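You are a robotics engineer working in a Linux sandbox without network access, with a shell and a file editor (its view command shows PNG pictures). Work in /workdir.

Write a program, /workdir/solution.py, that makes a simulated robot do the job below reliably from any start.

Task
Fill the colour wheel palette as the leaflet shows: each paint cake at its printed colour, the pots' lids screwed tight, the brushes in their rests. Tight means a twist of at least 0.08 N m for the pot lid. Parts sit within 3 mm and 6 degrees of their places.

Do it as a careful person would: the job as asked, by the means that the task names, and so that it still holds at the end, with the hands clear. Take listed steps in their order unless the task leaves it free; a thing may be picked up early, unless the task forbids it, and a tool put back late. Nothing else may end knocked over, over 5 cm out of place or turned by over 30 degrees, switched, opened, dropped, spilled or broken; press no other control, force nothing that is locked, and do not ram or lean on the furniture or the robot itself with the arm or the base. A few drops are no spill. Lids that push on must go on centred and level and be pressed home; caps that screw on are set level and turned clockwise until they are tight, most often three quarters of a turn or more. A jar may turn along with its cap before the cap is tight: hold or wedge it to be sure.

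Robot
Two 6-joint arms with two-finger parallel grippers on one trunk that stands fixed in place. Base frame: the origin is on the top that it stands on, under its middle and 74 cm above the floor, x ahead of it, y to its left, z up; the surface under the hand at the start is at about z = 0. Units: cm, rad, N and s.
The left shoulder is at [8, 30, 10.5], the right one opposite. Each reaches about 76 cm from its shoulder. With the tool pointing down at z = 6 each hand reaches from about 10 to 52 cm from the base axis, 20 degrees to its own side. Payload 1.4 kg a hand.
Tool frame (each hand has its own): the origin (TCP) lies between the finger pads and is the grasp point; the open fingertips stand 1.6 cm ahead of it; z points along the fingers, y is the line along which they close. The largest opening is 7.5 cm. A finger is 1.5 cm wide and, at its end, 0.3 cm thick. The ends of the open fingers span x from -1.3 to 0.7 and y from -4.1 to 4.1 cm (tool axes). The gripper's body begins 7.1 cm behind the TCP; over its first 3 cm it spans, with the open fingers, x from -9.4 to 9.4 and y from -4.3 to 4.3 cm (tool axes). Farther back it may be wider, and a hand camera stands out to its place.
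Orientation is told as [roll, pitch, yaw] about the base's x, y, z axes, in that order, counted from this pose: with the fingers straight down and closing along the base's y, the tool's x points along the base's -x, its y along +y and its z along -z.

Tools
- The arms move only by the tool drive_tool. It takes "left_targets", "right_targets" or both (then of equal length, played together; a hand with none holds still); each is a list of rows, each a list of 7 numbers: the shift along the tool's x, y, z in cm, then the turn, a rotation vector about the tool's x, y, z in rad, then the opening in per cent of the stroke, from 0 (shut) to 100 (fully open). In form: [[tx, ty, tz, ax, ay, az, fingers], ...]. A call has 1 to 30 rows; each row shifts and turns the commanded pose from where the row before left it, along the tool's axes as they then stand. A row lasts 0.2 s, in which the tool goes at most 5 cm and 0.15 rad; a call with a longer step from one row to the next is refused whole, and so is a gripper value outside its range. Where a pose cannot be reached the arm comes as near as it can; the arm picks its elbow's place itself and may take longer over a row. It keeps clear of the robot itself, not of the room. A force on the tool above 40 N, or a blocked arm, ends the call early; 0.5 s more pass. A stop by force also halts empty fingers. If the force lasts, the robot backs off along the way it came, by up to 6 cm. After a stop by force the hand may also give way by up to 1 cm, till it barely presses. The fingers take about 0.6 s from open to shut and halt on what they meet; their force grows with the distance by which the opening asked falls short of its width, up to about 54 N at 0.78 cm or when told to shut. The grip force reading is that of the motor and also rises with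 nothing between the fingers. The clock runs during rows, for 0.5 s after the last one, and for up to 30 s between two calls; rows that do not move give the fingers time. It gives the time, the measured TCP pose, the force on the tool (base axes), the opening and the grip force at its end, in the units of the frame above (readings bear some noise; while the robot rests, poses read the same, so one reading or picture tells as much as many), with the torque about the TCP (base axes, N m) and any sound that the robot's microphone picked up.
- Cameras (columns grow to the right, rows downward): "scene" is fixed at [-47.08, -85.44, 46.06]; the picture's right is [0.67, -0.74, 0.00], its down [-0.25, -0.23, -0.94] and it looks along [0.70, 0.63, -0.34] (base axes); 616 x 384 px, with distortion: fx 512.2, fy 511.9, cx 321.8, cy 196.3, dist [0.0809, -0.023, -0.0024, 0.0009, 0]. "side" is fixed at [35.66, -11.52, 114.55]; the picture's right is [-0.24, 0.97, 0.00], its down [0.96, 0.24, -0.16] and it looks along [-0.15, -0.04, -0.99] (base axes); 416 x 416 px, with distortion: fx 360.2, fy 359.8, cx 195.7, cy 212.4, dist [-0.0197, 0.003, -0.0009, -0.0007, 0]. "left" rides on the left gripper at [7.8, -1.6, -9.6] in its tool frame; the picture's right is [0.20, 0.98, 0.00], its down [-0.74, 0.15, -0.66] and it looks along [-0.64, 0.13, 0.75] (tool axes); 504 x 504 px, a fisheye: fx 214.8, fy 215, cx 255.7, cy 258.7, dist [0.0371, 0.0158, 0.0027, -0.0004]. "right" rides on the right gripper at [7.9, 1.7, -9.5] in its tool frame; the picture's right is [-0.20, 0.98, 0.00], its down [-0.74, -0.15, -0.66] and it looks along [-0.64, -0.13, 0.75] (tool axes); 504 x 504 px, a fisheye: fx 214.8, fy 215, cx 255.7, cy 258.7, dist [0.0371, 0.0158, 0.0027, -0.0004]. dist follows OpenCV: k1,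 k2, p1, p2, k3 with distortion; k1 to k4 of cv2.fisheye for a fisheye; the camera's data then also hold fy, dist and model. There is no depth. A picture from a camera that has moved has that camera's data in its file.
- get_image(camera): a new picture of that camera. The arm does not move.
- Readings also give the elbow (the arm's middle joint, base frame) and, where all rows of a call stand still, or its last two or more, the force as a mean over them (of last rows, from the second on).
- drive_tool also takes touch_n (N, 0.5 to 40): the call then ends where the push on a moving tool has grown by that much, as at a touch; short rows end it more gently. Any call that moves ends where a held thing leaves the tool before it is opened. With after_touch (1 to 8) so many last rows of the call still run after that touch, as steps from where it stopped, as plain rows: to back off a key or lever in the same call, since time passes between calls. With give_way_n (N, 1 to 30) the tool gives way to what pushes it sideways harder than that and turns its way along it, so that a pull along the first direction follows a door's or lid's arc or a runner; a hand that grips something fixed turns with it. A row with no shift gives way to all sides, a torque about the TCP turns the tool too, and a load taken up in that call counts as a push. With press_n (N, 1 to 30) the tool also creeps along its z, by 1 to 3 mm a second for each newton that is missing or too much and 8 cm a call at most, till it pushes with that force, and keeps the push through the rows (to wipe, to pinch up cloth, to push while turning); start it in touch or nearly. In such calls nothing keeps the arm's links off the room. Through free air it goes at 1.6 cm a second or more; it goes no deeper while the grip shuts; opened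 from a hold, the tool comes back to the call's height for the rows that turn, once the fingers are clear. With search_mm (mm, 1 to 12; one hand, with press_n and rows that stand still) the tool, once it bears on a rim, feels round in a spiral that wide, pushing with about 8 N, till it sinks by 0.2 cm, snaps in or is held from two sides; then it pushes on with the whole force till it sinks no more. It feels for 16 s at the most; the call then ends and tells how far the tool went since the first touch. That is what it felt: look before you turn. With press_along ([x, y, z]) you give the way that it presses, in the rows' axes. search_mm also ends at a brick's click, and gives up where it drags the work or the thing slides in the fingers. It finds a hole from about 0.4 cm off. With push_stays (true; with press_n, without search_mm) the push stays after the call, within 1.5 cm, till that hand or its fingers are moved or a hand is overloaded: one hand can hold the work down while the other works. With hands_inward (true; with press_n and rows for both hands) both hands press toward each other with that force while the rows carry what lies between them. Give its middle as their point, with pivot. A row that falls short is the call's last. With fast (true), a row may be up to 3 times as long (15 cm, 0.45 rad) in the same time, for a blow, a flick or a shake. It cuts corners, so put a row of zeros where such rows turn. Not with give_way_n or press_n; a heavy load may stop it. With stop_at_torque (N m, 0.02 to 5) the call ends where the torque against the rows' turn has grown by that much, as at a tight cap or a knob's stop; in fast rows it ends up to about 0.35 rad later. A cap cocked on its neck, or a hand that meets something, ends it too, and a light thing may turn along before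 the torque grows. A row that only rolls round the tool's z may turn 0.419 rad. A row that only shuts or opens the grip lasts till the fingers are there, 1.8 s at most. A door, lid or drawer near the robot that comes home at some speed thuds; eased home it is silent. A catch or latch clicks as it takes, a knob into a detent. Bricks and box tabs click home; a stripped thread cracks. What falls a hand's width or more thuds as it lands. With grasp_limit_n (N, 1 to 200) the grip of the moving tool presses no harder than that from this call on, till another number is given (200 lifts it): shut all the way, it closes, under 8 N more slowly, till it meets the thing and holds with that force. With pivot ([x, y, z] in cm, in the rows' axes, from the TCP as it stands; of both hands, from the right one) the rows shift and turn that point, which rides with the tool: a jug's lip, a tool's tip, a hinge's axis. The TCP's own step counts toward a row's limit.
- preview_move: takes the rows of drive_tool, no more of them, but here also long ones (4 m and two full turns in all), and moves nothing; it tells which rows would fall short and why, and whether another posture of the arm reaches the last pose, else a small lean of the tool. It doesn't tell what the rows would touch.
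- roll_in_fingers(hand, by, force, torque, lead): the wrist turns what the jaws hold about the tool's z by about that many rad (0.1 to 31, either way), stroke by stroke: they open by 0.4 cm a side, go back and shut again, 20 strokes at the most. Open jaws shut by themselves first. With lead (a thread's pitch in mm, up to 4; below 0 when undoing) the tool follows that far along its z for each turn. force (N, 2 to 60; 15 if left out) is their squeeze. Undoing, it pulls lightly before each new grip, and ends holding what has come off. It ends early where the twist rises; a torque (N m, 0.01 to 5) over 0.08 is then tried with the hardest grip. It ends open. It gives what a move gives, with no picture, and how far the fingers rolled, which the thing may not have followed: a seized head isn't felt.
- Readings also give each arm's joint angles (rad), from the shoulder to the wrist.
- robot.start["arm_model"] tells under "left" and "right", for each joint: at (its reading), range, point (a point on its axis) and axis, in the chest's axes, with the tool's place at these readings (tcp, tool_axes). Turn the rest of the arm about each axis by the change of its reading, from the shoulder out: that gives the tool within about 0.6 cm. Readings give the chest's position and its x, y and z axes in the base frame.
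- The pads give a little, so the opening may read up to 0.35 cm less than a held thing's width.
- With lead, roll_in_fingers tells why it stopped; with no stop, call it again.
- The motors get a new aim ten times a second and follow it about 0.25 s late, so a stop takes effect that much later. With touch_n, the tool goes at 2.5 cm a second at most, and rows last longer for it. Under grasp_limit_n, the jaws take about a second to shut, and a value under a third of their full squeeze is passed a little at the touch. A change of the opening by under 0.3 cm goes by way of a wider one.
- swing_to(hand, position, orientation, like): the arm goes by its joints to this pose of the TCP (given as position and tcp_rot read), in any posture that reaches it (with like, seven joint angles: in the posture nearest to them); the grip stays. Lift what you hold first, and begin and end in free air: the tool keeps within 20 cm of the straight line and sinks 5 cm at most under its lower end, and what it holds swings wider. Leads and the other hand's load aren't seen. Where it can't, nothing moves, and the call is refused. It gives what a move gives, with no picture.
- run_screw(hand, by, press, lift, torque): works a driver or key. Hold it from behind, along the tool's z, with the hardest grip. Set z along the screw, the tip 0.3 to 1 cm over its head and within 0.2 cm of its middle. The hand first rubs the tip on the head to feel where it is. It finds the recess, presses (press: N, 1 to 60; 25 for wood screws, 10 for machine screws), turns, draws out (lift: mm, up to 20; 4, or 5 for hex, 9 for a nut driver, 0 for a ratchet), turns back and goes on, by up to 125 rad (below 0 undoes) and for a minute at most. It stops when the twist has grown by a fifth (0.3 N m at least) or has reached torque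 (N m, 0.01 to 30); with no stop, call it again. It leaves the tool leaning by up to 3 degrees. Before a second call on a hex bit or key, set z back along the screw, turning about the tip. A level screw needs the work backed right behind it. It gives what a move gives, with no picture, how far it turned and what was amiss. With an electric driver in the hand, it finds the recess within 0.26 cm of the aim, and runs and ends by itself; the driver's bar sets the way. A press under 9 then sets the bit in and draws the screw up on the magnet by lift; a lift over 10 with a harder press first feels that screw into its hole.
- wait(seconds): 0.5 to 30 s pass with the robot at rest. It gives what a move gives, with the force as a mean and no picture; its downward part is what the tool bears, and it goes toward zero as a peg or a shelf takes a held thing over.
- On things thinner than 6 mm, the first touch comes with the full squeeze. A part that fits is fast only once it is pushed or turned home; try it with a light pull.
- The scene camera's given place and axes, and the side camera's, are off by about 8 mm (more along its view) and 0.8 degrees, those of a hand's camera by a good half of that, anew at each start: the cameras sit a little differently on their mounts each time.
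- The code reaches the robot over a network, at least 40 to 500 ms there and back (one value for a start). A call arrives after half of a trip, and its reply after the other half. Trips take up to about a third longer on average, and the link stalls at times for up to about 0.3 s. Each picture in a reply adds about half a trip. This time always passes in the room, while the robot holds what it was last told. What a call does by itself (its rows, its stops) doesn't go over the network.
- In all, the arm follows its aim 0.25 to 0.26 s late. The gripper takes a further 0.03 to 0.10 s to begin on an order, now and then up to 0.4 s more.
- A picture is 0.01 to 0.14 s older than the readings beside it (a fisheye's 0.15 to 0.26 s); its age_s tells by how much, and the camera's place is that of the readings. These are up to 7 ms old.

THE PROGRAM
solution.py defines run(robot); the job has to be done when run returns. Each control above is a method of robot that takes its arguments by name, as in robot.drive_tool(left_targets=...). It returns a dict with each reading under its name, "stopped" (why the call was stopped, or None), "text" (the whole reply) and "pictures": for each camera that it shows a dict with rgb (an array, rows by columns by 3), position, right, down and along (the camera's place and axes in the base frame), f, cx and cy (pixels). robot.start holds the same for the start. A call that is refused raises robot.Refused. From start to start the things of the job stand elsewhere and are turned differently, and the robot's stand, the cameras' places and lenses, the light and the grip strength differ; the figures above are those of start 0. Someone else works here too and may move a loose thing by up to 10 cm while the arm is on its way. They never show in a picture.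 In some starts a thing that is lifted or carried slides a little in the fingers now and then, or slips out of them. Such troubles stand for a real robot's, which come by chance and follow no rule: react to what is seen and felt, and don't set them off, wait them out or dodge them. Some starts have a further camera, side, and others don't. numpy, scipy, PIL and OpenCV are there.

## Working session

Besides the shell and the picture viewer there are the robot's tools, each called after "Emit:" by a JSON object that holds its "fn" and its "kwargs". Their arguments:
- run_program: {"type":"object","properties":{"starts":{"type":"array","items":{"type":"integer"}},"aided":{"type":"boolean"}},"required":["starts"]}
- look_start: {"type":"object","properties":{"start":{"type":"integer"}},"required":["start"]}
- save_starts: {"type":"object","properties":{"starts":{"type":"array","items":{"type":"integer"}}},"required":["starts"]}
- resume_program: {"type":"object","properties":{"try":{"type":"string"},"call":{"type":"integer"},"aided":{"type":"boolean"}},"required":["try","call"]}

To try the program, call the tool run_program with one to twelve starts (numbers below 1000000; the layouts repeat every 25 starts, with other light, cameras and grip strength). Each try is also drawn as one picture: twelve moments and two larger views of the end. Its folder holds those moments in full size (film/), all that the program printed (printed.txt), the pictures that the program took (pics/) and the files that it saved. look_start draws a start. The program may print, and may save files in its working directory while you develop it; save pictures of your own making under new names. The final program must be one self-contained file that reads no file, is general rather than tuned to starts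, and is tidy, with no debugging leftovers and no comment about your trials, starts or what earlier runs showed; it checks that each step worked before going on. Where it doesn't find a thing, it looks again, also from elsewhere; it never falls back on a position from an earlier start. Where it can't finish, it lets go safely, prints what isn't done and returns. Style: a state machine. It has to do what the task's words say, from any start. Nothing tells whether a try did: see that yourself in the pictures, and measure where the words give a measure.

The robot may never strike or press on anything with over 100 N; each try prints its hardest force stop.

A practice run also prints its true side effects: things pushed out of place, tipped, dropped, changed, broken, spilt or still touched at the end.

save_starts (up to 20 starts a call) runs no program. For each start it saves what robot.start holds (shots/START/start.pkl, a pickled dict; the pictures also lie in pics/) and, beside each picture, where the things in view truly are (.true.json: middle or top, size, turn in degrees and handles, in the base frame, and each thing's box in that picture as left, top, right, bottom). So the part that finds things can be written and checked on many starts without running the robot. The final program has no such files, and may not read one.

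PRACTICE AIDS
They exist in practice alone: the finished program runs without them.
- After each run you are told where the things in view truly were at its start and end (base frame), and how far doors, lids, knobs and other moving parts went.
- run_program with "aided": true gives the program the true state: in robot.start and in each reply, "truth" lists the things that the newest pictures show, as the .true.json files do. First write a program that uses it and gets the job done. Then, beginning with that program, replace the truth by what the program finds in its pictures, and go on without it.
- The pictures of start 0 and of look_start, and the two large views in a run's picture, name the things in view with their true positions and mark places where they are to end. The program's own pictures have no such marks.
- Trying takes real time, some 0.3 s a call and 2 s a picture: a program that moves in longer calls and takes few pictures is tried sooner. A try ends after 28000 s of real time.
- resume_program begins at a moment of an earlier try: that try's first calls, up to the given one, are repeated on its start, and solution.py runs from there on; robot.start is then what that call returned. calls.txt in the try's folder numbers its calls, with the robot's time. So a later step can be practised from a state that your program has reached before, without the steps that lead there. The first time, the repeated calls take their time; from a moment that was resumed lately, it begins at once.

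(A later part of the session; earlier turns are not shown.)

```bash
cd /workdir && cat src/e_kinematics.py src/f_paths.py src/g_arm.py
```

```text
# ------------------------------------------------------------------ the arms' geometry

SIDES = {"right": 1, "left": -1}
SHOULDER, UPPER_ARM, FOREARM, FOREARM_BEND = (2.066, 0.0, 10.435), 26.422, 25.158, -0.2408
WRIST, HAND = 7.347, (4.404, 0.0, 16.66)
JOINT_WEIGHTS = np.array([35.0, 35.0, 30.0, 18.0, 14.0, 7.0])


def link_frames(joints):
    """Frames of the upper arm, forearm, wrist and tool, seen from the arm's foot."""
    q = np.moveaxis(np.asarray(joints, float), -1, 0)
    upper = pose(rotation=about(2, q[0])) @ pose(SHOULDER, about(1, q[1]))
    fore = upper @ pose(UPPER_ARM * UP, about(1, q[2] + FOREARM_BEND))
    wrist = fore @ pose(FOREARM * UP, about(1, q[3] - FOREARM_BEND))
    return upper, fore, wrist, wrist @ pose(WRIST * UP, about(0, q[4]) @ about(2, q[5])) @ pose(HAND)


def solve_joints(tool):
    """Joint angles, elbow up, for tool poses seen from the arm's foot; nan where out of reach."""
    knuckle = tool[..., :3, 3] - tool[..., :3, :3] @ np.array(HAND)
    swing = np.arctan2(knuckle[..., 1], knuckle[..., 0])
    m = about(2, -swing) @ tool[..., :3, :3]
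    lean = np.arctan2(m[..., 0, 2], m[..., 2, 2]) % (2 * math.pi)
    out = norm(knuckle[..., :2]) - SHOULDER[0] - WRIST * np.sin(lean)
    up = knuckle[..., 2] - SHOULDER[2] - WRIST * np.cos(lean)
    cosine = (out ** 2 + up ** 2 - UPPER_ARM ** 2 - FOREARM ** 2) / (2 * UPPER_ARM * FOREARM)
    bend = np.arccos(np.where(abs(cosine) <= 1, cosine, np.nan))
    lift = np.arctan2(out, up) - np.arctan2(FOREARM * np.sin(bend), UPPER_ARM + FOREARM * np.cos(bend))
    elbow = bend - FOREARM_BEND
    return np.stack([swing, lift, elbow, lean - lift - elbow, -np.arcsin(np.clip(m[..., 1, 2], -1, 1)),
                     np.arctan2(m[..., 1, 0], m[..., 1, 1])], -1)


class Linkage:
    """An arm as it truly stands: its readings are off by what the pictures show."""

    DOUBT = np.r_[[0.025] * 6, [0.3] * 3, [0.012] * 3, [0.008] * 3]

    def __init__(self, side):
        sign = SIDES[side]
        self.foot = flat(6.0, -30.0 * sign)
        self.low = np.array([-2.58 if sign > 0 else -3.01, -1.53, 0.04, -1.53, -1.53, -2.05])
        self.high = np.array([3.01 if sign > 0 else 2.58, 2.05, 3.05, 1.53, 1.53, 2.05])
        self.lens = pose((7.8, 1.64 * sign, -9.65),
                         turn((-0.515, -0.633, 1.69) if sign > 0 else (-0.599, -0.488, 1.304)))
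        self.barred = []
        self.set_errors(np.zeros(len(self.DOUBT)))

    def set_errors(self, errors):
        """Offsets of the joints, of the foot, and of the camera's bearing."""
        self.errors, self.offsets = errors, errors[:6]
        self.base = nudged(self.foot, errors[6:12])
        self.mount = pose(rotation=turn(errors[12:])) @ self.lens

    def frames(self, joints):
        return [self.base @ frame for frame in link_frames(joints + self.offsets)]

    def tool(self, joints):
        return self.frames(joints)[-1]

    def joints(self, tool):
        return solve_joints(inv(self.base) @ tool) - self.offsets

    def room(self, joints):
        """How far the joints are from a stop, the arm's own axis or a barred posture; below zero if out of reach."""
        leans = np.cumsum(joints[..., 1:4], -1) + (0.0, FOREARM_BEND, 0.0)
        outward = np.sin(leans) @ (UPPER_ARM, FOREARM, WRIST) + SHOULDER[0]
        stops = np.minimum(joints - self.low, self.high - joints).min(-1)
        for posture in self.barred:
            stops = np.minimum(stops, (norm((joints - posture) * JOINT_WEIGHTS) - 2.5) / 20.0)
        return np.nan_to_num(np.minimum(stops, (outward - 4.0) / 20.0), nan=-1.0)


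def reading_pose(reply, side):
    roll, pitch, yaw = reply[side + "_tcp_rot"]
    return pose(reply[side + "_position"], about(2, yaw) @ about(1, pitch) @ about(0, roll) @ TOOL_DOWN)


class Sighting:
    """Some points of the palette, and where the camera saw them at some joint readings."""

    def __init__(self, view, place):
        points = PALETTE.edges(carry(inv(place), view.eye))[:, 0]
        points = points[view.shows(carry(place, points))]
        chosen = [points[0]]
        for _ in range(7):
            chosen.append(points[norm(points[:, None] - np.array(chosen)).min(1).argmax()])
        self.side, self.joints, self.points = view.side, view.joints, np.array(chosen)
        self.rays = unit(carry(inv(view.camera) @ place, self.points))

    def misfit(self, linkage, place):
        camera = linkage.tool(self.joints) @ linkage.mount
        return unit(carry(inv(camera) @ place, self.points)) - self.rays


def calibrate(linkages, sightings, palette, moves):
    """Set the arms' errors so that all sightings agree; the palette was moved before those listed.

    Gives the misfit that is left, in pixels, and the palette's last pose.
    """
    count = len(Linkage.DOUBT)
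    spells = np.searchsorted(sorted(moves), np.arange(len(sightings)), "right")

    def misfit(values):
        for k, side in enumerate(SIDES):
            linkages[side].set_errors(values[k * count:(k + 1) * count] * Linkage.DOUBT)
        places = [flat(x, y, 0.0, yaw) for x, y, yaw in values[2 * count:].reshape(-1, 3)]
        seen = np.array([s.misfit(linkages[s.side], places[k]) for s, k in zip(sightings, spells)]) / 0.004
        tamed = seen / (1 + np.square(seen).mean((1, 2), keepdims=True)) ** 0.25
        return np.r_[tamed.ravel(), values[:2 * count]]

    start = np.r_[np.zeros(2 * count), np.tile([*palette[:2, 3], yaw_of(palette)], len(moves) + 1)]
    values = least_squares(misfit, start, max_nfev=25, xtol=1e-4, ftol=1e-4).x
    left = math.sqrt(3 * np.square(misfit(values)[:-2 * count]).mean())
    return left, flat(values[-3], values[-2], 0.0, values[-1])


def explain(linkages, sightings, palette, moves):
    """Calibrate; where the sightings disagree, see whether a move of the palette between two explains it."""
    left, place = calibrate(linkages, sightings, palette, moves)
    if left > 1.3:
        less, move = min((calibrate(linkages, sightings, palette, moves + [k])[0], k)
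                         for k in range(1, len(sightings)) if k not in moves)
        if less < 0.65 * left:
            moves.append(move)
        left, place = calibrate(linkages, sightings, palette, moves)
    return left, place


def find_lens(views, lens):
    """The camera's true place on the hand, from the outline of the open fingers."""
    found = []
    for view in views:
        shape = finger_shape(view.opening)
        start = view.camera @ inv(lens)
        starts = likeliest(view, shape, spread_round(start, x=(1.2, 0.2), y=(1.2, 0.15), z=(1.2, 0.3)), margin=None)
        fits = [fit_shape(view, shape, s, [0.5] * 3 + [0.004] * 3, reach=5, margin=None) for s in starts]
        best = max(fits, key=lambda fit: fit.share)
        found.append((best.share, between(lens, inv(best.place) @ view.camera)))
    good = max(share for share, _ in found) - 0.15
    return nudged(lens, np.median([step for share, step in found if share >= good], axis=0))


# ------------------------------------------------------------------ keeping clear

class Setback(Exception):
    """A step did not go as it should."""


FIXTURES = [(np.eye(4), 6.1, 6.1, 6.1, 0.0, 4.5), (np.eye(4), 5.0, 5.0, 5.0, 0.0, 9.5),
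            (pose(8.0 * UP, about(1, -0.3)), 3.0, 3.0, 3.0, 0.0, 70.0)]
FIXTURES += [item for y in (-30.0, 30.0) for item in ((flat(6.0, y), 3.7, 10.0, 0.0, 0.0, 0.3),
                                                      (flat(6.0, y), 4.6, 4.6, 4.6, 0.0, 13.0))]
KEEP_OUTS = [(flat(6.0, y), 4.4, 11.0, 0.5, 0.0, 6.7) for y in (-30.0, 30.0)]
LOW_THINGS = (np.eye(4), 200.0, 200.0, 0.0, 0.0, 4.0)


def finger_balls(opening):
    balls = []
    for z in (1.47, 1.1, 0.6, 0.0, -0.8, -1.7, -2.8, -4.0, -5.4):
        radius, back = np.interp(z, *FINGER_THICK) / 2, np.interp(z, *FINGER_BACK)
        count = math.ceil((FINGER_FRONT - back) / max(0.55, 3.2 * radius)) + 1
        balls += [(x, side * (opening / 2 + radius), z, radius) for side in (1, -1)
                  for x in np.linspace(back + radius, FINGER_FRONT - radius, count)]
    return np.array(balls)


class Body:
    """An arm as balls (x, y, z, radius) that ride on its links, with what it holds."""

    UPPER = np.array([(0, 0, z, radius) for z, radius in ((13, 4.3), (17.5, 4.5), (22, 5.2), (26.4, 5.8))])
    FORE = np.array([(0.245 * z - 6.2, 0, z, 5.0) for z in (1.5, 6, 11, 16, 21, 25.2)])
    WRIST = np.array([(-5.0, 0, 7.3, 4.0), (-7.5, 0, 7.3, 4.0), (0, 0, 4.0, 4.0)])
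    RAIL = [(x, y, -7.4, 2.3) for x in (-7.6, -4.4, -1.0) for y in (-2.6, 0.0, 2.6)]
    BARREL = [(-4.4, 0, z, 3.7) for z in (-10.5, -13.5, -16.7)]

    def __init__(self, linkage, opening, load=None):
        self.linkage = linkage
        aside = linkage.lens[1, 3]
        camera = [(8.4, aside * 1.05, -10.3, 1.9), (5.0, aside * 0.8, -11.0, 1.3), (1.8, aside * 0.5, -11.4, 1.5)]
        held = np.zeros((0, 4)) if load is None else np.c_[load, np.zeros(len(load))]
        self.groups = (self.UPPER, self.FORE, self.WRIST,
                       np.concatenate([self.RAIL, self.BARREL, camera, finger_balls(opening), held]))
        self.radii = np.concatenate([group[:, 3] for group in self.groups])

    def centres(self, joints):
        frames = self.linkage.frames(joints)
        return np.concatenate([carry(f, group[:, :3]) for f, group in zip(frames, self.groups)], -2)

    def solids(self, joints):
        """The arm as a few upright cans, for the other arm to keep clear of."""
        big = self.radii > 1.0
        return [(pose(centre), radius, radius, radius, -radius, radius)
                for centre, radius in zip(self.centres(joints)[big], self.radii[big])]

    def gaps(self, joints, solids):
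        """Each ball's gap to the solids, the table and the arm's own upper link."""
        centres = self.centres(joints)
        gaps = np.minimum(solids.gap(centres, 10.0), centres[..., 2])
        hand = len(self.UPPER) + len(self.FORE) + len(self.WRIST)
        local = carry(inv(self.linkage.frames(joints)[0]), centres[..., hand:, :])
        from_shoulder = norm(local) - 5.8
        local[..., 2] -= np.clip(local[..., 2], 0.0, UPPER_ARM)
        gaps[..., hand:] = np.minimum(gaps[..., hand:], np.minimum(norm(local) - 4.4, from_shoulder))
        return gaps - self.radii

    def clearance(self, joints, solids):
        return self.gaps(joints, solids).min(-1)


JOINT_MARGIN = 0.05


def moved_joints(linkage, joints, shift):
    """Joints for a shift of the tool; where the wrist is at its stop, the tool leans instead."""
    found = linkage.joints(shifted(linkage.tool(joints), shift))
    return np.clip(found, linkage.low + JOINT_MARGIN, linkage.high - JOINT_MARGIN)


def waypoints(linkage, joints, other):
    """Postures above a posture and drawn in from it, also swung round to another one's side."""
    outward = (linkage.tool(joints)[:3, 3] - linkage.base[:3, 3]) * (1, 1, 0)
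    radius, found = norm(outward), []
    for rise, limits in ((2, (0, 99)), (4, (0, 99)), (7, (0, 99)), (3, (0, radius - 4)), (6, (0, radius - 9)),
                         (5, (24, 32)), (9, (24, 32)), (8, (18, 21)), (12, (18, 21)), (8, (12, 14))):
        change = np.clip(radius, *limits) - radius
        via = moved_joints(linkage, joints, unit(outward) * change + rise * UP)
        found += [via, np.r_[other[0], via[1:]]]
    return [via for via in found if linkage.room(via) > 0]


def steps_between(a, b):
    return np.linspace(a, b, int(norm((b - a) * JOINT_WEIGHTS) / 1.2) + 4)


def shortest_way(nodes, clear):
    """The shortest clear way from the first posture to the second, by way of any others."""
    costs = norm((nodes[:, None] - nodes) * JOINT_WEIGHTS) + 8.0
    checked = set()
    while True:
        lengths, before = dijkstra(costs, indices=0, return_predecessors=True)
        if not np.isfinite(lengths[1]):
            return None
        order = [1]
        while order[0]:
            order.insert(0, before[order[0]])
        for a, b in zip(order, order[1:]):
            if (a, b) not in checked and not clear(steps_between(nodes[a], nodes[b])).all():
                costs[a, b] = costs[b, a] = np.inf
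                break
            checked.add((a, b))
        else:
            return list(nodes[order[1:]])


def groped_way(start, goal, clear):
    """Postures on a way out of a tight spot, found by growing a tree of random steps from each end."""
    random = np.random.default_rng(0)
    trees = [[start]], [[goal]]

    def reach(tree, target):
        branch = tree[norm((np.array([way[-1] for way in tree]) - target) * JOINT_WEIGHTS).argmin()]
        steps = steps_between(branch[-1], target)
        free = np.r_[clear(steps), False].argmin()
        if free == len(steps):
            tree.append(branch + [target])
        elif free > 2 and clear(steps_between(branch[-1], steps[free - 2])).all():
            tree.append(branch + [steps[free - 2]])
        return free == len(steps)

    for count in range(1500):
        tree, other = trees[count % 2], trees[1 - count % 2]
        target = tree[random.integers(len(tree))][-1] + random.normal(size=6) * random.uniform(1, 9) / JOINT_WEIGHTS
        if reach(tree, target) and reach(other, target):
            return tree[-1][1:] + other[-1][1:-1]
    return []


def find_route(body, start, goal, solids, lower_solids):
    """A clear way for the arm as a list of joint angles; if need be, a tighter one past fewer solids."""
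    linkage = body.linkage
    ends = linkage.tool(np.array([start, goal]))[:, :3, 3]
    least_room = min(JOINT_MARGIN, linkage.room(start), linkage.room(goal)) - 1e-6

    def test(obstacles, margin, slope):
        end_gaps = body.gaps(np.array([start, goal]), obstacles)

        def clear(joints):
            away = norm(linkage.tool(joints)[:, None, :3, 3] - ends)
            needed = np.minimum((end_gaps - 0.25 + slope * away[..., None]).min(1), margin)
            return (body.gaps(joints, obstacles) > needed).all(1) & (linkage.room(joints) > least_room)
        return clear

    vias = np.array(waypoints(linkage, start, goal) + waypoints(linkage, goal, start)).reshape(-1, 6)
    for clear in (test(solids, 1.8, 0.2), test(lower_solids, 1.4, 0.12)):
        route = shortest_way(np.r_[[start, goal], vias[clear(vias)]], clear)
        if route is not None:
            return route
    route = shortest_way(np.array([start, goal] + groped_way(start, goal, clear)), clear)
    if route is None:
        raise Setback("no clear way for the arm")
    return route


# ------------------------------------------------------------------ moving an arm

class Arm:
    """Drives one arm by its joints, leading each by as much as its friction holds it back."""

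    FRICTION = np.array([0.005, 0.0144, 0.014, 0.011, 0.012, 0.010])
    LEANING_FRICTION = np.array([0.0, 0.014, 0.0, 0.0, 0.0, 0.0])
    PLAY = np.array([0.0022, 0.0003, 0.0003, 0.0012, 0.0014, 0.0012])
    SCATTER = np.array([0.0016, 0.004, 0.003, 0.0024, 0.0026, 0.0022])
    ZERO = np.array([0, 0, 0, 0, math.pi / 2, 0])
    TIPS = flat(0, 0, FINGER_END)

    def __init__(self, robot, side):
        self.robot, self.side = robot, side
        self.nominal, self.linkage = Linkage(side), Linkage(side)
        self.signs = np.where([1, 0, 0, 0, 1, 1], SIDES[side], 1)
        self.fingers = 100.0
        self.kind = self.hold = self.width = None
        self.sense, self.lessons = np.zeros(6), np.zeros((2, 6))
        self.leads = np.array([-self.FRICTION, self.FRICTION])
        self.read(robot.start)
        self.aim, self.adrift = self.joints, True

    def read(self, reply):
        """Take the readings; each link stays behind its motor by the play in its gears."""
        motors = (np.delete(reply[self.side + "_joint angles"], 2) - self.ZERO) * self.signs
        self.joints = motors - self.PLAY * self.sense
        self.opening = reply[self.side + "_opening"]
        self.twist = reply[self.side + "_ft_torque"][2]

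    @property
    def tool(self):
        return self.linkage.tool(self.joints)

    def body(self):
        load = None if self.kind is None else carry(self.hold, self.kind.hull)
        return Body(self.linkage, max(self.opening, self.fingers * FULL_OPENING / 100), load)

    def look(self):
        picture = self.robot.get_image(camera=self.side)["pictures"][self.side]
        return View(picture, self.side, self.linkage, self.joints, self.opening)

    def rows_to(self, aim, pace, ramp=1):
        """Rows that take the command along the joints' straight way to a new aim, easing in and out."""
        poses = self.nominal.tool(np.linspace(self.aim, aim, 9))
        steps = np.array([between(a, b) for a, b in zip(poses, poses[1:])])
        length = 8 * max(norm(steps[:, :3]).max() / pace, norm(steps[:, 3:]).max() / 0.14)
        speeds = np.ones(1) / ramp
        while speeds.sum() < length:
            count = np.arange(1, len(speeds) + 2)
            speeds = np.minimum(np.minimum(count, count[::-1]) / ramp, 1)
        shares = np.r_[0, speeds.cumsum() / speeds.sum()]
        poses = self.nominal.tool(self.aim + np.outer(shares, aim - self.aim))
        self.aim = aim
        return [[*map(float, between(a, b)), self.fingers] for a, b in zip(poses, poses[1:])]

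    def still(self, count=1):
        return [[0.0] * 6 + [self.fingers]] * count

    def drive(self, rows, **options):
        for first in range(0, len(rows), 30):
            reply = self.robot.drive_tool(**{self.side + "_targets": rows[first:first + 30]}, **options)
            self.read(reply)
            if reply["stopped"] or "out of reach" in reply["text"]:
                self.aim, self.adrift = self.joints, True
                raise Setback("the %s arm fell short: %s" % (self.side, reply["stopped"] or "out of reach"))

    def anchor(self):
        """Rows are steps from the last command; after a stop, set that command anew where the arm stands."""
        tool = self.nominal.tool(self.joints)
        try:
            reply = self.robot.swing_to(
                hand=self.side, position=tool[:3, 3].tolist(),
                orientation=Rotation.from_matrix(tool[:3, :3] @ TOOL_DOWN).as_euler("xyz").tolist(),
                like=np.insert(self.joints * self.signs + self.ZERO, 2, 0.0).tolist())
        except self.robot.Refused:
            return
        self.aim, self.adrift = self.joints, bool(reply["stopped"])
        self.read(reply)

    def can_follow(self, route):
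        """Ask whether the robot would let the arm go a way; a posture that it would not is barred."""
        path = np.concatenate([steps_between(a, b) for a, b in zip([self.aim] + route, route)])
        path = path[np.linspace(0, len(path) - 1, min(len(path), 31)).round().astype(int)]
        poses = self.nominal.tool(path)
        rows = [[*map(float, between(a, b)), self.fingers] for a, b in zip(poses, poses[1:])]
        short = re.search(r"fall short: rows? (\d+)", self.robot.preview_move(**{self.side + "_targets": rows})["text"])
        if short:
            self.linkage.barred.append(path[min(int(short[1]), len(rows))])
        return not short

    def rows_through(self, path, pace, ramp=1):
        """Rows through a list of joint angles. A joint that is not to move rests on half its lead."""
        here, rows = self.joints, []
        for there in path:
            moving = abs(there - here) > 0.0007
            self.sense = np.where(moving, np.sign(there - here), self.sense)
            friction = (self.leads[1] - self.leads[0]) / 2 + self.LEANING_FRICTION * np.sin(there)
            lead = self.leads.mean(0) + self.sense * np.where(moving, 1.0, 0.5) * friction
            if ramp == 1 and abs(here + lead - self.aim).max() > 0.012 and abs(there - here).max() > 0.015:
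                rows += self.rows_to(here + lead, 4.5)
            rows += self.rows_to(np.clip(there + lead, self.nominal.low, self.nominal.high), pace, ramp)
            here = there
        return rows

    def creep(self, path, pace=1.2, learn=True):
        """Follow a short path slowly, and learn from where it ends how much lead the joints need."""
        last = ([self.joints] + path)[-2]
        self.drive(self.rows_through(path, pace) + self.still())
        taught = np.array([self.sense < 0, self.sense > 0]) & (abs(path[-1] - last) > 0.0007) & learn
        self.lessons += taught
        self.leads += taught * np.clip(path[-1] - self.joints, -0.012, 0.012) / np.minimum(self.lessons + 1, 4)

    def trim(self, goal, point, twist):
        """Correct a point's pose with those few joints that promise the smallest miss."""
        def miss(joints):
            now = self.linkage.tool(joints) @ point
            return np.r_[goal[:3, 3] - now[:3, 3], turn_of(goal[:3, :3] @ now[:3, :3].T)] * (1, 1, 0.4, 0.8, 0.8, twist)

        error = miss(self.joints)
        slopes = np.array([error - miss(self.joints + 0.001 * axis) for axis in np.eye(6)]) / 0.001
        least, best = error @ error, None
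        for chosen in map(list, itertools.chain(*[itertools.combinations(range(6), n) for n in (1, 2, 3, 4)])):
            steps = np.zeros(6)
            steps[chosen] = np.linalg.lstsq(slopes[chosen].T, error, rcond=0.01)[0]
            jump = np.maximum(2 * self.PLAY - abs(steps), 0) * (steps * self.sense < 0)
            scatter = np.hypot(self.SCATTER * np.minimum(0.6 + abs(steps) / 0.015, 1), jump) * norm(slopes)
            expected = np.square(error - steps @ slopes).sum() + 0.7 * np.square(scatter[chosen]).sum()
            if expected < least and self.linkage.room(self.joints + steps) > 0.025:
                least, best = expected, steps
        return norm(error), best

    def settle(self, goal, point, within, twist=0.3, tries=3):
        """Bring a point that rides on the tool to a pose."""
        for _ in range(tries):
            error, steps = self.trim(goal, point, twist)
            if error < within or steps is None:
                break
            self.creep([self.joints + steps])

    def line(self, start, shift):
        """Joint angles along a straight shift of the tool."""
        count = math.ceil(norm(shift) / 1.5)
        path = [moved_joints(self.linkage, start, shift * k / count) for k in range(1, count + 1)]
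        return [joints for joints in path if np.isfinite(joints).all()] or [start]

    def rise(self, height):
        """Lift the hand straight up; it goes on after a stop, as this is the way out of trouble."""
        top = self.tool[2, 3] + height
        for _ in range(3):
            try:
                return self.creep(self.line(self.joints, (top - self.tool[2, 3]) * UP), 1.6, False)
            except Setback:
                continue

    def travel(self, goal, solids):
        """Go to a posture; an empty hand also stays above whatever may lie about unseen."""
        if self.adrift:
            self.anchor()
        wider = Solids(solids.items + [LOW_THINGS] * (self.kind is None))
        for _ in range(8):
            if self.linkage.room(goal) < 0:
                break
            route = find_route(self.body(), self.joints, goal, wider, solids)
            if self.can_follow(route):
                self.lessons = np.minimum(self.lessons, 2)
                return self.drive(self.rows_through(route, 4.6, 3) + self.still(3))
        raise Setback("the place is out of reach")

    def open_to(self, opening):
        self.fingers = float(np.clip(100 * opening / FULL_OPENING, 0, 100))

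    def shut(self, force):
        self.fingers = 0.0
        self.drive(self.still(2), grasp_limit_n=force)

    def holds(self):
        return self.kind is not None and abs(self.opening - self.width + 0.15) < 0.5


def outlooks(side, count=7000):
    """A wide choice of tool poses from which a hand's camera looks down on the table."""
    draw = np.random.default_rng(SIDES[side] + 1).uniform
    swing, radius = draw(-2.4, 2.4, count), draw(12, 56, count)
    rotation = (about(2, swing) @ about(1, math.pi - draw(-0.4, 0.8, count))
                @ about(0, draw(-0.35, 0.35, count)) @ about(2, draw(-1.8, 1.8, count)))
    position = np.c_[radius * np.cos(swing), radius * np.sin(swing), draw(8.5, 20, count)]
    linkage = Linkage(side)
    joints = solve_joints(pose(position, rotation))
    downward = (rotation @ linkage.lens[:3, 2])[:, 2] < -0.3
    return joints[downward & (linkage.room(joints) > 0.08)]


def sharpness(linkage, joints, points):
    """For each posture and point: the cm of table per pixel with which the camera would see it."""
    tools = linkage.tool(joints)
    local = carry(inv(tools), points)
    shown = in_frame(linkage.mount, local) & past_hand(linkage.mount[:3, 3], local, FULL_OPENING, 0.8)
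    return np.where(shown, grain((tools @ linkage.mount)[:, None, :3, 3], points), np.inf)
```

```bash
cd /workdir && cat src/j_scene.py src/k_plans.py; cat dev/lib.py dev/hooks.py dev/ed.py
```

```text
# ------------------------------------------------------------------ what is known of the table

class Scene:
    """The palette, the leaflet and the parts, where they were last seen."""

    def __init__(self):
        self.palette = self.leaflet = self.stand = None
        self.parts, self.spots, self.cleared = kit(), [], []

    def furniture(self):
        items = list(FIXTURES)
        if self.palette is not None:
            items += PALETTE.solids_at(self.palette)
            if self.leaflet is None:
                for aside in (-14.0, 14.0):
                    items += LEAFLET.solids_at(behind_palette(self.palette) @ flat(aside, 1.0))
            else:
                items += LEAFLET.solids_at(self.leaflet)
            items.append((self.wall() @ flat(0, 10.0), 150.0, 10.0, 0.0, 0.0, 150.0))
        return items

    def wall(self):
        return behind_palette(self.palette) @ flat(0, 22.0) if self.leaflet is None else self.leaflet @ flat(0, 20.0)

    def seated(self, without=None, palette=None):
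        palette = self.palette if palette is None else palette
        return [item for part in self.parts if part.seated and part is not without
                for item in part.kind.shape.solids_at(palette @ part.seat)]

    def things(self, without=None):
        items = [] if self.stand is None else BRUSH_STAND.solids_at(self.stand)
        return items + self.seated(without) + [item for s in self.spots if s is not without for item in s.solids()]

    def observe(self, view, arms=()):
        """Bring the list of loose parts up to date with a picture."""
        fixed = self.furniture() + self.seated() + list(arms)
        found = detect(view, Solids(fixed))
        for old in list(self.spots):
            near = [new for new in found if Solids(old.solids()).gap(new.middle[None])[0] < 0.4]
            same = [new for new in near if new.kind is old.kind and norm(new.colour - old.colour) < 0.6]
            top = old.place[:3, 3] + old.kind.height * UP + np.r_[np.eye(3), -np.eye(3)] * (1.5, 1.5, 0)
            others = Solids(fixed + [item for s in self.spots if s is not old for item in s.solids()])
            if old.fallen:
                found = [new for new in found if new not in near]
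            elif same:
                old.merge(same[0])
                found.remove(same[0])
            elif view.shows(top, 0.4).all() and not others.hide(view.eye, top, 0.5).any():
                old.trust -= np.interp(grain(view.eye, old.middle), (0.1, 0.17), (1.3, 0.0))
            elif near:
                old.trust -= 0.5
        self.spots = [spot for spot in self.spots if spot.trust > 0] + found
        for a, b in itertools.combinations([s.place for s in self.spots if s.kind is BRUSH and not s.fallen], 2):
            if abs(norm(a[:3, 3] - b[:3, 3]) - STAND_SPACING) < 0.8:
                self.stand = flat(*(a + b)[:2, 3] / 2, 0.0, yaw_of(a))

    def whereabouts(self):
        """Which spot each loose part most likely is."""
        parts = [part for part in self.parts if not part.seated]
        costs = np.array([[spot.unlike(part.name) - 0.3 * spot.trust - 0.01 * k if spot.kind is part.kind else 9.0
                           for k, spot in enumerate(self.spots)] for part in parts]).reshape(len(parts), len(self.spots))
        pairs = zip(*linear_sum_assignment(np.minimum(costs, 3.0)))
        return {parts[i]: self.spots[j] for i, j in pairs if costs[i, j] < 3.0}

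    def table_points(self, step=4.0):
        """Points of the table at which a part may lie."""
        points = np.stack(np.meshgrid(np.arange(-24, 86, step), np.arange(-100, 60, step), [1.0]), -1).reshape(-1, 3)
        reach = np.minimum(*[norm(points - Linkage(side).foot[:3, 3]) for side in SIDES])
        before_wall = carry(inv(self.wall()), points)[:, 1] < 0
        return points[(reach < 78) & before_wall & (Solids(self.furniture()).gap(points) > 0.6)]


# ------------------------------------------------------------------ choosing how to take and put a part

PITCHES = np.radians((0, 10, 20, 30, 38, 45, 50, -10, -20, -30))
PICK_ROOM, PUT_ROOM = 1.3, 0.7


def hover_for_pick(kind):
    return max(kind.height, 0.5) - kind.tips + 2.0


def hover_for_put(kind):
    return kind.rim + 1.0


def posture_costs(linkage, tools, hover, opening, solids):
    """How awkward each tool pose is: it has to be in reach and clear, also when raised to hover."""
    joints = np.array([linkage.joints(shifted(tools, rise * UP)) for rise in (0.3, hover)])
    room = linkage.room(joints).min(0)
    costs, able = np.full(room.shape, np.inf), room > 0.07
    body = Body(linkage, opening)
    gaps = body.gaps(joints[:, able], solids).min(0)
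    gaps = np.where(body.radii > 1.3, gaps / 2 - 0.05, gaps)
    awkward = np.log1p(np.exp((0.7 - gaps) / 0.25).sum(-1) / 4) + 0.06 / room[able]
    awkward += 1.5 * np.maximum(1.15 - joints[0, able, 2], 0)
    costs[able] = np.where(gaps.min(-1) > 0.15, awkward + np.square(joints[0, able]) @ (0, 0, 0, 0, 0.6, 0.06), np.inf)
    return costs


class Hand:
    """The ways in which one arm can hold a kind of part, among the given obstacles."""

    def __init__(self, arm, kind, solids):
        self.arm, self.kind, self.solids = arm, kind, solids
        ways = list(itertools.product(PITCHES, kind.ways))
        self.grips = np.array([kind.grip(*way) for way in ways])
        self.pitches, self.ways = np.array(ways).T
        self.widths = np.where(abs(np.sin(self.ways)) > 0.5, 2 * kind.hull[:, 0].max(), kind.width)

    def holding(self, move):
        """Keep to the one way in which the part now sits in the fingers."""
        self.grips = shifted(inv(self.arm.hold), 0.2 * UP)[None]
        self.pitches, self.ways, self.widths = np.zeros(1), np.array([move.way]), np.array([move.width])
        return self

    def costs(self, place, hover, room):
        """For each grip and each turn of the part, what it costs to hold it at a place."""
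        tools = place @ self.kind.turns @ self.grips[:, None]
        costs = np.zeros(tools.shape[:2])
        for width in set(self.widths):
            rows = self.widths == width
            costs[rows] = posture_costs(self.arm.linkage, tools[rows], hover, width + room, self.solids)
        return costs + (1.2 * self.pitches ** 2 + 0.3 * (self.widths - self.kind.width))[:, None]

    def pick_costs(self, place):
        return self.costs(place, hover_for_pick(self.kind), PICK_ROOM)

    def put_costs(self, place):
        return self.costs(place, hover_for_put(self.kind), PUT_ROOM)

    def seat_costs(self, palette, part):
        """As put_costs, but the camera has to see the palette, and a lid has to turn on from there."""
        place = palette @ part.seat
        costs = self.put_costs(place) + 2.0 * self.pitches[:, None] ** 2
        cameras = place @ self.kind.turns @ self.grips[:, None] @ self.arm.linkage.mount
        points = carry(inv(cameras), carry(palette, PALETTE.lines[::20, 0]))
        seen = ((unit(points)[..., 2] > 0.5) & (unit(points)[..., 1] < 0.3)).mean(-1)
        costs += 0.25 / (seen + 0.01)
        if self.kind is LID:
            costs = np.mean([np.roll(costs, k, 1) for k in range(7)], 0) + 8 * self.pitches[:, None] ** 2
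        return costs


class Move:
    """One arm takes a part from a place and puts it at another; both are turned to suit the grip."""

    def __init__(self, hand, source, pick_costs, goal, put_costs, final):
        totals = pick_costs.min(1) + put_costs.min(1)
        k = totals.argmin()
        self.arm, self.grip, self.width, self.way = hand.arm, hand.grips[k], hand.widths[k], hand.ways[k]
        self.source = source @ hand.kind.turns[pick_costs[k].argmin()]
        self.turn = hand.kind.turns[put_costs[k].argmin()]
        self.goal, self.final, self.cost = goal @ self.turn, final, totals[k]


def free_places(scene, spot, near, count):
    """Places on the table, well clear of everything, where a part may be set down for a while."""
    known = [s.middle for s in scene.spots] + [Linkage(side).foot[:3, 3] for side in SIDES]
    known += list(carry(scene.palette, outline(*BOARD_HALF, 0.1, 8.0)[0])) + scene.cleared
    hull = cv2.convexHull(np.array(known, np.float32)[:, :2].copy())
    points = np.array([p for p in scene.table_points(2.0) if cv2.pointPolygonTest(hull, tuple(p[:2]), False) > 0])
    yaws = np.radians((0, 45, 90, 135) if spot.kind is BRUSH else (0,))
    places = np.concatenate([pose(points * (1, 1, 0) + spot.kind.floor * UP, about(2, yaw_of(spot.place) + yaw))
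                             for yaw in yaws])
    gaps = Solids(scene.furniture() + scene.things(spot)).gap(carry(places, spot.kind.hull)).min(1)
    liking = np.minimum(gaps, 3.5) - 0.08 * np.mean([norm(places[:, :3, 3] - point) for point in near], 0)
    chosen = []
    for k in np.argsort(-liking):
        if gaps[k] > 1.8 and all(norm((places[k] - other)[:3] * (3, 3, 0, 1)).sum() > 4.5 for other in chosen):
            chosen.append(places[k])
            if len(chosen) == count:
                break
    return chosen


def plan_move(scene, hands, part, spot, working):
    """The next move for a part: straight to its place, or first to where it is better taken from."""
    picks = [hand.pick_costs(spot.place) + 0.15 * (hand.arm is not working) for hand in hands]
    seats = [hand.seat_costs(scene.palette, part) for hand in hands]
    seat = scene.palette @ part.seat
    moves = [Move(hand, spot.place, pick, seat, put, True) for hand, pick, put in zip(hands, picks, seats)]
    bounds = min(pick.min() for pick in picks) + min(put.min() for put in seats) + 3.5
    if min(move.cost for move in moves) > bounds:
        takers = [hand.arm.linkage.base[:3, 3] for hand, costs in zip(hands * 2, picks + seats) if costs.min() < np.inf]
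        for place in free_places(scene, spot, takers + [spot.middle], 16):
            onward = min(Move(hand, place, hand.pick_costs(place), seat, put, True).cost
                         for hand, put in zip(hands, seats) if put.min() < np.inf)
            for hand, pick in zip(hands, picks):
                if pick.min() < np.inf and onward < np.inf:
                    moves.append(Move(hand, spot.place, pick, place, hand.put_costs(place), False))
                    moves[-1].cost += onward + 0.5
    return min(moves, key=lambda move: move.cost)
import sys,glob,pickle,json,time; sys.path.insert(0,'/workdir/dev')
for _f in sorted(glob.glob('/workdir/src/[a-z]_*.py')): exec(compile(open(_f).read(),_f,'exec'))
import geo
from mont import mont
from xlib import rpy
np.set_printoptions(linewidth=200,suppress=True,precision=3)
def draw(v,items,box=None,s=2,gam=.8):
    x0,y0,x1,y1=box or (0,0,504,340)
    im=cv2.resize((255*(np.clip(v.rgb,0,255)[max(y0,0):y1,max(x0,0):x1,::-1]/255)**gam).astype('u1'),None,fx=s,fy=s,interpolation=cv2.INTER_CUBIC)
    for sh,T in items:
        P=carry(T,sh.edges(carry(inv(T),v.eye))[:,0])
        for u in v.pixels(P): cv2.circle(im,tuple(((u-[max(x0,0),max(y0,0)]+.5)*s-.5).round().astype(int).tolist()),1 if s>=2 else 0,(0,0,255),-1)
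    return im
def around(v,p,r=45):
    u=v.pixels(np.array(p,float)).astype(int); return (u[0]-r,u[1]-r,u[0]+r,u[1]+r)
def rawviews(run):
    L=pickle.load(open(run+'/log.pkl','rb'));fs=[f for f in sorted(glob.glob(run+'/pics/*.png')) if '/000_' not in f];out=[];last=L[0][2];K={s:Linkage(s) for s in SIDES}
    for n,kw,r in L:
        if n in('drive_tool','wait','roll_in_fingers'): last=r
        if n=='get_image':
            p=geo.load(fs[len(out)]);s=kw['camera']
            v=View(p,s,K[s],K[s].joints(reading_pose(last,s)),last[s+'_opening']);v.read=last;v.pic=p;v.file=fs[len(out)];out.append(v)
    return L[0][2],out,K
def allviews(run):
    tr,Tp,L=pickle.load(open('/workdir/dev/all.pkl','rb'))[run];out=[]
    for d in L: v=View.__new__(View);v.__dict__.update(d);out.append(v)
    return tr,Tp,out
def look(v,p,half=4.5,n=400,gam=.7,items=(),raw=True):
    p=np.array(p,float);z=unit(p-v.eye);x=unit(np.cross(z,UP));y=np.cross(z,x);g=np.linspace(-half,half,n)
    uv=v.pixels(p+g[None,:,None]*x+g[:,None,None]*y).astype('f4')
    im=cv2.remap(np.asarray(v.pic['rgb'],'f4') if raw else v.rgb,uv,None,cv2.INTER_LANCZOS4);im=(255*(np.clip(im,0,255)[...,::-1]/255)**gam).astype('u1').copy()
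    for sh,T in items:
        P=carry(T,sh.edges(carry(inv(T),v.eye))[:,0] if hasattr(sh,'edges') else sh)-v.eye;P=P*(norm(p-v.eye)/(P@z))[:,None]
        for a,b in zip(P@x,P@y): cv2.circle(im,(int(round((a+half)/2/half*(n-1))),int(round((b+half)/2/half*(n-1)))),1,(0,0,255),-1)
    return im
def save(ims,cols=4): mont(ims,'/workdir/v/a.png',cols)
def ortho(v,T,x0,x1,y0,y1,z,s=40,gam=.7,grid=1):
    a,b=np.meshgrid(np.arange(x0,x1,1/s),np.arange(y1,y0,-1/s));P=carry(T,np.stack([a,b,a*0+z],-1))
    im=cv2.remap(np.asarray(v.pic['rgb'],'f4'),v.pixels(P).astype('f4'),None,cv2.INTER_LANCZOS4);im=(255*(np.clip(im,0,255)[...,::-1]/255)**gam).astype('u1').copy()
    if grid:
        for x in range(math.ceil(x0),math.ceil(x1),grid):
            cv2.putText(im,str(x),(int((x-x0)*s)-6,12),0,.4,(0,0,255),1)
            for y in range(math.ceil(y0),math.ceil(y1),grid): cv2.circle(im,(int((x-x0)*s),int((y1-y)*s)),1,(0,0,255),-1)
        for y in range(math.ceil(y0),math.ceil(y1),grid): cv2.putText(im,str(y),(0,int((y1-y)*s)+4),0,.4,(0,0,255),1)
    return im
def jobviews(run):
    run='/workdir/runs/'+run;st,V,K=rawviews(run);J=pickle.load(open(run+'/job.pkl','rb'))
    for s in K: K[s].lens=J['link'][s][0];K[s].set_errors(J['link'][s][1])
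    for v in V: v.aim(K[v.side])
    sc=Scene();sc.palette=J['palette'];sc.leaflet=J['leaflet']
    L=pickle.load(open(run+'/log.pkl','rb'));tr={}
    for n,kw,r in L:
        for t in (r or {}).get('truth',[]): tr[t['name'],tuple(t['centre'])]=t
    return sc,V,K,list(tr.values())
class Run:
    """a logged run: views (aimed by the calibration of the next state snapshot), snapshots, notes"""
    def __init__(s,name):
        s.dir=glob.glob('/workdir/runs/'+name+'*')[0];s.L=L=pickle.load(open(s.dir+'/log.pkl','rb'))
        fs=[f for f in sorted(glob.glob(s.dir+'/pics/*.png'),key=lambda f:int(f.split('/')[-1].split('_')[0])) if '/000_' not in f];s.states=[kw for n,kw,r in L if n=='state'];s.notes=[kw for n,kw,r in L if n=='note']
        s.V=[];st=None;last=None;s.calls={r['n']:(n,kw,r) for n,kw,r in L if r and 'n' in r};s.fs=fs
        for n,kw,r in L:
            if n=='state': st=kw
            if n=='get_image': last=r
            if n=='view': s.V.append(dict(kw,state=st,file=fs[len(s.V)],truth=last.get('truth',[]),t=last.get('time_s')))
        s.byn={v['n']:k for k,v in enumerate(s.V)}
    def link(s,side,snap=None):
        a=(snap or s.states[-1]['snap'])['arms'][side];K=Linkage(side);K.lens=a['lens'];K.set_errors(a['errors']);return K
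    def view(s,k):
        d=s.V[k];p=geo.load(d['file']);v=View(p,d['side'],s.link(d['side']),d['joints'],d['opening']);v.pic=p;v.d=d;v.hold=d['hold'];v.snap=d['state']['snap'];return v
    def at(s,n): return s.view(s.byn[n])
    def scene(s,snap):
        sc=Scene();sc.palette,sc.leaflet,sc.stand,sc.cleared=snap['palette'],snap['leaflet'],snap['stand'],list(snap['cleared'])
        for p,d in zip(sc.parts,snap['parts']): p.__dict__.update({k:v for k,v in d.items() if k not in('kind','under')})
        for d in snap['spots']: o=Spot.__new__(Spot);o.__dict__.update(d);o.kind=globals()[d['kind'][1]];sc.spots.append(o)
        return sc
def after(R,n):
    "the snapshot of the first state that begins after call n"
    return next(s['snap'] for s in R.states if s['n']>=n)
def closeup(R,n,half=5,overlay=True,size=500,slack=None):
    v=R.at(n);sn=v.snap;sc=R.scene(sn);p=sc.parts[sn['part']];items=[]
    f=follow_palette(v,sc.palette,Solids(sc.seated()+([] if v.hold is None else p.kind.shape.solids_at(v.tool@v.hold))));P=f.place if f else sc.palette
    nx=after(R,n)['arms'][v.side]
    T=v.tool@nx['hold'] if v.hold is not None else P@p.seat@sn['move']['turn']
    if v.hold is not None: T=fit_shape(v,p.kind.shape,T,slack or [.2,.2,.2,.03,.03,.03]).place
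    if overlay: items=[(PALETTE,P),(p.kind.shape,T)]
    im=look(v,carry(T,p.kind.middle),half,size,items=items);cv2.putText(im,'%d %s'%(n,p.name),(5,18),0,.6,(0,255,255),2);return im
def events(run,pat):
    "call numbers of trace lines that match"
    return [int(l.split()[0]) for l in open(glob.glob('/workdir/runs/'+run+'*')[0]+'/trace.txt') if re.search(pat,l)]
TN=dict(dish='mixing dish',pot='water pot')
def truepal(tr):
    t=next((t for t in tr if 'palette' in t['name']),None)
    return None if t is None else flat(*t['centre'][:2],0,math.radians(t['yaw']))
def truepart(tr,name,near):
    c=[t for t in tr if t['name']==TN.get(name,name+' paint cake')]
    return min(c,key=lambda t:norm(np.array(t['centre'])-near)) if c else None
def inserts(R):
    "(view index, snapshot at insert, went in?)"
    out=[]
    for a,b in zip(R.states,R.states[1:]):
        if a['name']=='insert': out.append((R.byn[a['n']],a['snap'],b['name']!='recover'))
    return out
def heldpic(R,n,half=3.4,size=380,overlay=True):
    v=R.at(n);sn=after(R,n);sc=R.scene(v.snap);p=sc.parts[v.snap['part']];T=v.tool@sn['arms'][v.side]['hold']
    im=look(v,carry(T,p.kind.middle)-.3*UP,half,size,items=[(p.kind.shape,T),(PALETTE,sn['local'])] if overlay else [])
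    cv2.putText(im,'%s %d'%(R.dir[-3:],n),(5,18),0,.6,(0,255,255),2);return im


import pickle as _pk, time as _tm, traceback as _tb, copy as _cp
class Logged:
    def __init__(s,r): s._r=r; s.log=[]; s.start=r.start; s.Refused=r.Refused; s.n=0; s.t=0; s.log.append(('start',{},s._cl(r.start)))
    def _cl(s,r): return {k:(v if k!='pictures' else {c:{a:b for a,b in p.items() if a!='rgb'} for c,p in v.items()}) for k,v in r.items()}
    def __getattr__(s,n):
        f=getattr(s._r,n)
        def g(**kw):
            t=_tm.time(); r=f(**kw); s.n+=1; s.t=r.get('time_s',s.t); s.log.append((n,kw,s._cl(r)|{'real':_tm.time()-t,'at':t,'n':s.n})); return r
        return g
def _snap(job):
    def pl(x):
        if isinstance(x,Kind): return ('kind',[k for k in 'CAKE DISH SPONGE BRUSH POT LID'.split() if globals()[k] is x][0])
        if isinstance(x,Arm): return ('arm',x.side)
        return x
    ob=lambda o:None if o is None else {k:(_cp.deepcopy(pl(v)) if k!='under' else None) for k,v in o.__dict__.items()}
    sc=job.scene
    return dict(palette=sc.palette,leaflet=sc.leaflet,stand=sc.stand,cleared=list(sc.cleared),parts=[ob(p) for p in sc.parts],spots=[ob(s) for s in sc.spots],
        arms={s:{k:_cp.deepcopy(pl(v)) for k,v in a.__dict__.items() if k not in('robot','nominal','linkage')}|dict(lens=a.linkage.lens,errors=a.linkage.errors) for s,a in job.arms.items()},
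        arm=job.arm.side,part=None if job.part is None else sc.parts.index(job.part),spot=ob(job.spot),spot_i=sc.spots.index(job.spot) if job.spot in sc.spots else None,move=ob(job.move),local=job.palette,looks=job.looks,
        points=job.points if _snap.first else None,unseen=None if job.unseen is None else job.unseen.astype('f2'))
_snap.first=True
_STATES='find_palette calibrate find_leaflet take_stock search choose_part reach grasp carry align insert release set_down check screw recover finish rethink inspect'.split()+globals().get('_MORE',[])
def run(robot):
    robot=Logged(robot);job=Job(robot);t=_tm.time();tr=open('trace.txt','w')
    def T(*a): print(robot.n,round(robot.t),*a,file=tr,flush=True)
    globals()['_T']=T
    np.set_printoptions(precision=3,suppress=True,linewidth=200)
    for name in _STATES:
        def wrap(name=name,f=getattr(job,name)):
            robot.log.append(('state',dict(name=name,n=robot.n,snap=_snap(job)),None));_snap.first=job.points is None
            T(name,job.part and job.part.name,job.arm.side)
            job.verdict=None
            try: r=f()
            except Exception as e: T('   !!',repr(e));raise
            finally:
                if job.verdict: T('   verdict',job.part.name,*[np.round(x,2) for x in job.verdict])
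            if name=='choose_part' and r==job.reach: T('   plan',job.part.name,job.move.arm.side,'final',job.move.final,'cost',round(job.move.cost,1),'pitch',round(math.degrees(math.asin((flat(0,0,0,-job.move.way)@job.move.grip)[0,2]))),job.spot.middle)
            if name=='grasp': T('   opening',job.arm.opening,between(inv(job.move.grip),job.arm.hold))
            return r
        setattr(job,name,wrap)
    look=Arm.look
    def lk(arm):
        v=look(arm);robot.log.append(('view',dict(side=arm.side,joints=arm.joints,opening=arm.opening,hold=_cp.deepcopy(arm.hold) if arm.kind else None,n=robot.n),None));return v
    Arm.look=lk
    drive=Arm.drive
    def dr(arm,rows,**k):
        q0=arm.joints
        try: return drive(arm,rows,**k)
        finally: robot.log.append(('note',dict(side=arm.side,q0=q0,q=arm.joints,aim=arm.aim,sense=arm.sense,leads=arm.leads.copy(),n=robot.n),None))
    Arm.drive=dr
    settle=Arm.settle
    def st(arm,goal,point,*a,**k):
        b=between(goal,arm.tool@point);n=robot.n;settle(arm,goal,point,*a,**k);T('   settle',b[:3],'->',between(goal,arm.tool@point),robot.n-n)
    Arm.settle=st
    tl=job.turn_lid
    def turn_lid(*a):
        r=tl(*a);T('   turned',round(r,1),job.arm.twist);return r
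    job.turn_lid=turn_lid
    sl,sp=job.see_load,job.see_palette
    def see_load(view):
        h=job.arm.hold;r=sl(view);T('   load',between(h,job.arm.hold));return r
    def see_palette(view,*a):
        p=job.scene.palette;r=sp(view,*a);T('   palette',between(p,r),'' if job.arm.kind is None else between(r@job.part.seat@job.move.turn,view.tool@job.arm.hold));return r
    job.see_load,job.see_palette=see_load,see_palette
    try:
        if '_prepare' in globals(): _prepare(job)
        job.run()
    except Exception: _tb.print_exc()
    finally:
        _pk.dump(robot.log,open('log.pkl','wb'))
        print('real',round(_tm.time()-t),'cpu',round(_tm.process_time()),'calls',robot.n,'pics',sum(n=='get_image' for n,_,_ in robot.log))
def sub(f,a,b):
    f='/workdir/src/'+f;s=open(f).read();assert s.count(a)==1,(f,s.count(a),a);open(f,'w').write(s.replace(a,b))
def cut(f,a,b,new):
    "replace from the start of a up to the start of b"
    f='/workdir/src/'+f;s=open(f).read();assert s.count(a)==1,(f,s.count(a),a);i=s.index(a);j=len(s) if b is None else s.index(b,i+1);open(f,'w').write(s[:i]+new+s[j:])
```

```bash
cd /workdir && ls runs | tail -14; cat dev/sh.py; for r in 102 104 111; do echo == $r; cat runs/016_start$r*/printed.txt | uniq -c | cut -c1-150 | head -40; done
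```

```text
015_start109
015_start119
016_start100
016_start101
016_start102
016_start103
016_start104
016_start105
016_start106
016_start107
016_start108
016_start111
016_start119
016_start120
import re,sys
def show(r,a,b,step=4,skip=('settle','choose_part','carry','align','search','recover')):
    k=0
    for l in open('/workdir/runs/%s/trace.txt'%r):
        n=int(l.split()[0])
        if not a<=n<=b or any(w in l for w in skip): continue
        if 'tot' in l:
            k+=1
            M=float(re.search(r'M \[.*?, .*?, (.*?)\]',l)[1])
            if k%step and not(.13<abs(M)<.4): continue
            l=re.sub(r'lag \[.*?\]','',l)
        if 'palette' in l and l.count('[')>1: l=re.sub(r'palette \[.*?\]','pal',l)
        print(re.sub(r' +',' ',l.rstrip())[:130])
if __name__=='__main__': show(sys.argv[1],*map(int,sys.argv[2:]))
== 102
      1 looking round: no clear way for the arm
      1 pink: the place is out of reach
      1 yellow: it does not sit in its place
      1 blue: it does not sit in its place
      3 blue: the palette is not to be made out
      1 blue: it does not sit in its place
      4 blue: the palette is not to be made out
      1 blue: it does not sit in its place
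      2 blue: the palette is not to be made out
      2 purple: no clear way for the arm
      1 white: it does not sit in its place
      3 sponge: no hand can take it to its place
      4 brush: the palette is not to be made out
      1 brush: it is no longer where it was seen
      1 brush: the right arm fell short: stopped in row 7 (right hand): the held thing left the tool; the commanded pose is now the measured one
      1 pot: it does not sit in its place
      1 not done: sponge, brush
      1 real 2917 cpu 313 calls 924 pics 203
== 104
      1 red: it does not sit in its place
      4 yellow: it does not sit in its place
      1 teal: it does not sit in its place
      1 blue: it does not sit in its place
      3 blue: the palette is not to be made out
      4 black: the palette is not to be made out
      1 black: it does not sit in its place
      1 white: it does not sit in its place
      4 dish: the palette is not to be made out
      1 dish: it is no longer where it was seen
      2 sponge: it did not go into its place
      1 brush: it does not sit in its place
      6 brush: no hand can take it to its place
      1 lid: the palette is not to be made out
      1 not done: brush, brush
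      1 real 2775 cpu 204 calls 999 pics 213
== 111
      1 looking round: no clear way for the arm
      1 green: it does not sit in its place
      3 teal: it did not go into its place
      2 teal: it does not sit in its place
      1 blue: it does not sit in its place
      1 blue: the fingers did not get hold of it
      2 blue: the palette is not to be made out
      1 blue: it does not sit in its place
      2 blue: the palette is not to be made out
      1 purple: it does not sit in its place
      4 black: it did not go into its place
      1 white: it is no longer where it was seen
      1 white: it does not sit in its place
      1 white: the fingers did not get hold of it
      1 white: the palette is not to be made out
      1 white: it does not sit in its place
      1 white: it slipped out of the fingers
      4 sponge: the palette is not to be made out
      3 brush: no hand can take it to its place
      1 pot: it does not sit in its place
      5 pot: it did not go into its place
      1 lid: the palette is not to be made out
      3 lid: no hand can take it to its place
      1 not done: white, brush, lid, lid
      1 real 3393 cpu 275 calls 1158 pics 254
```

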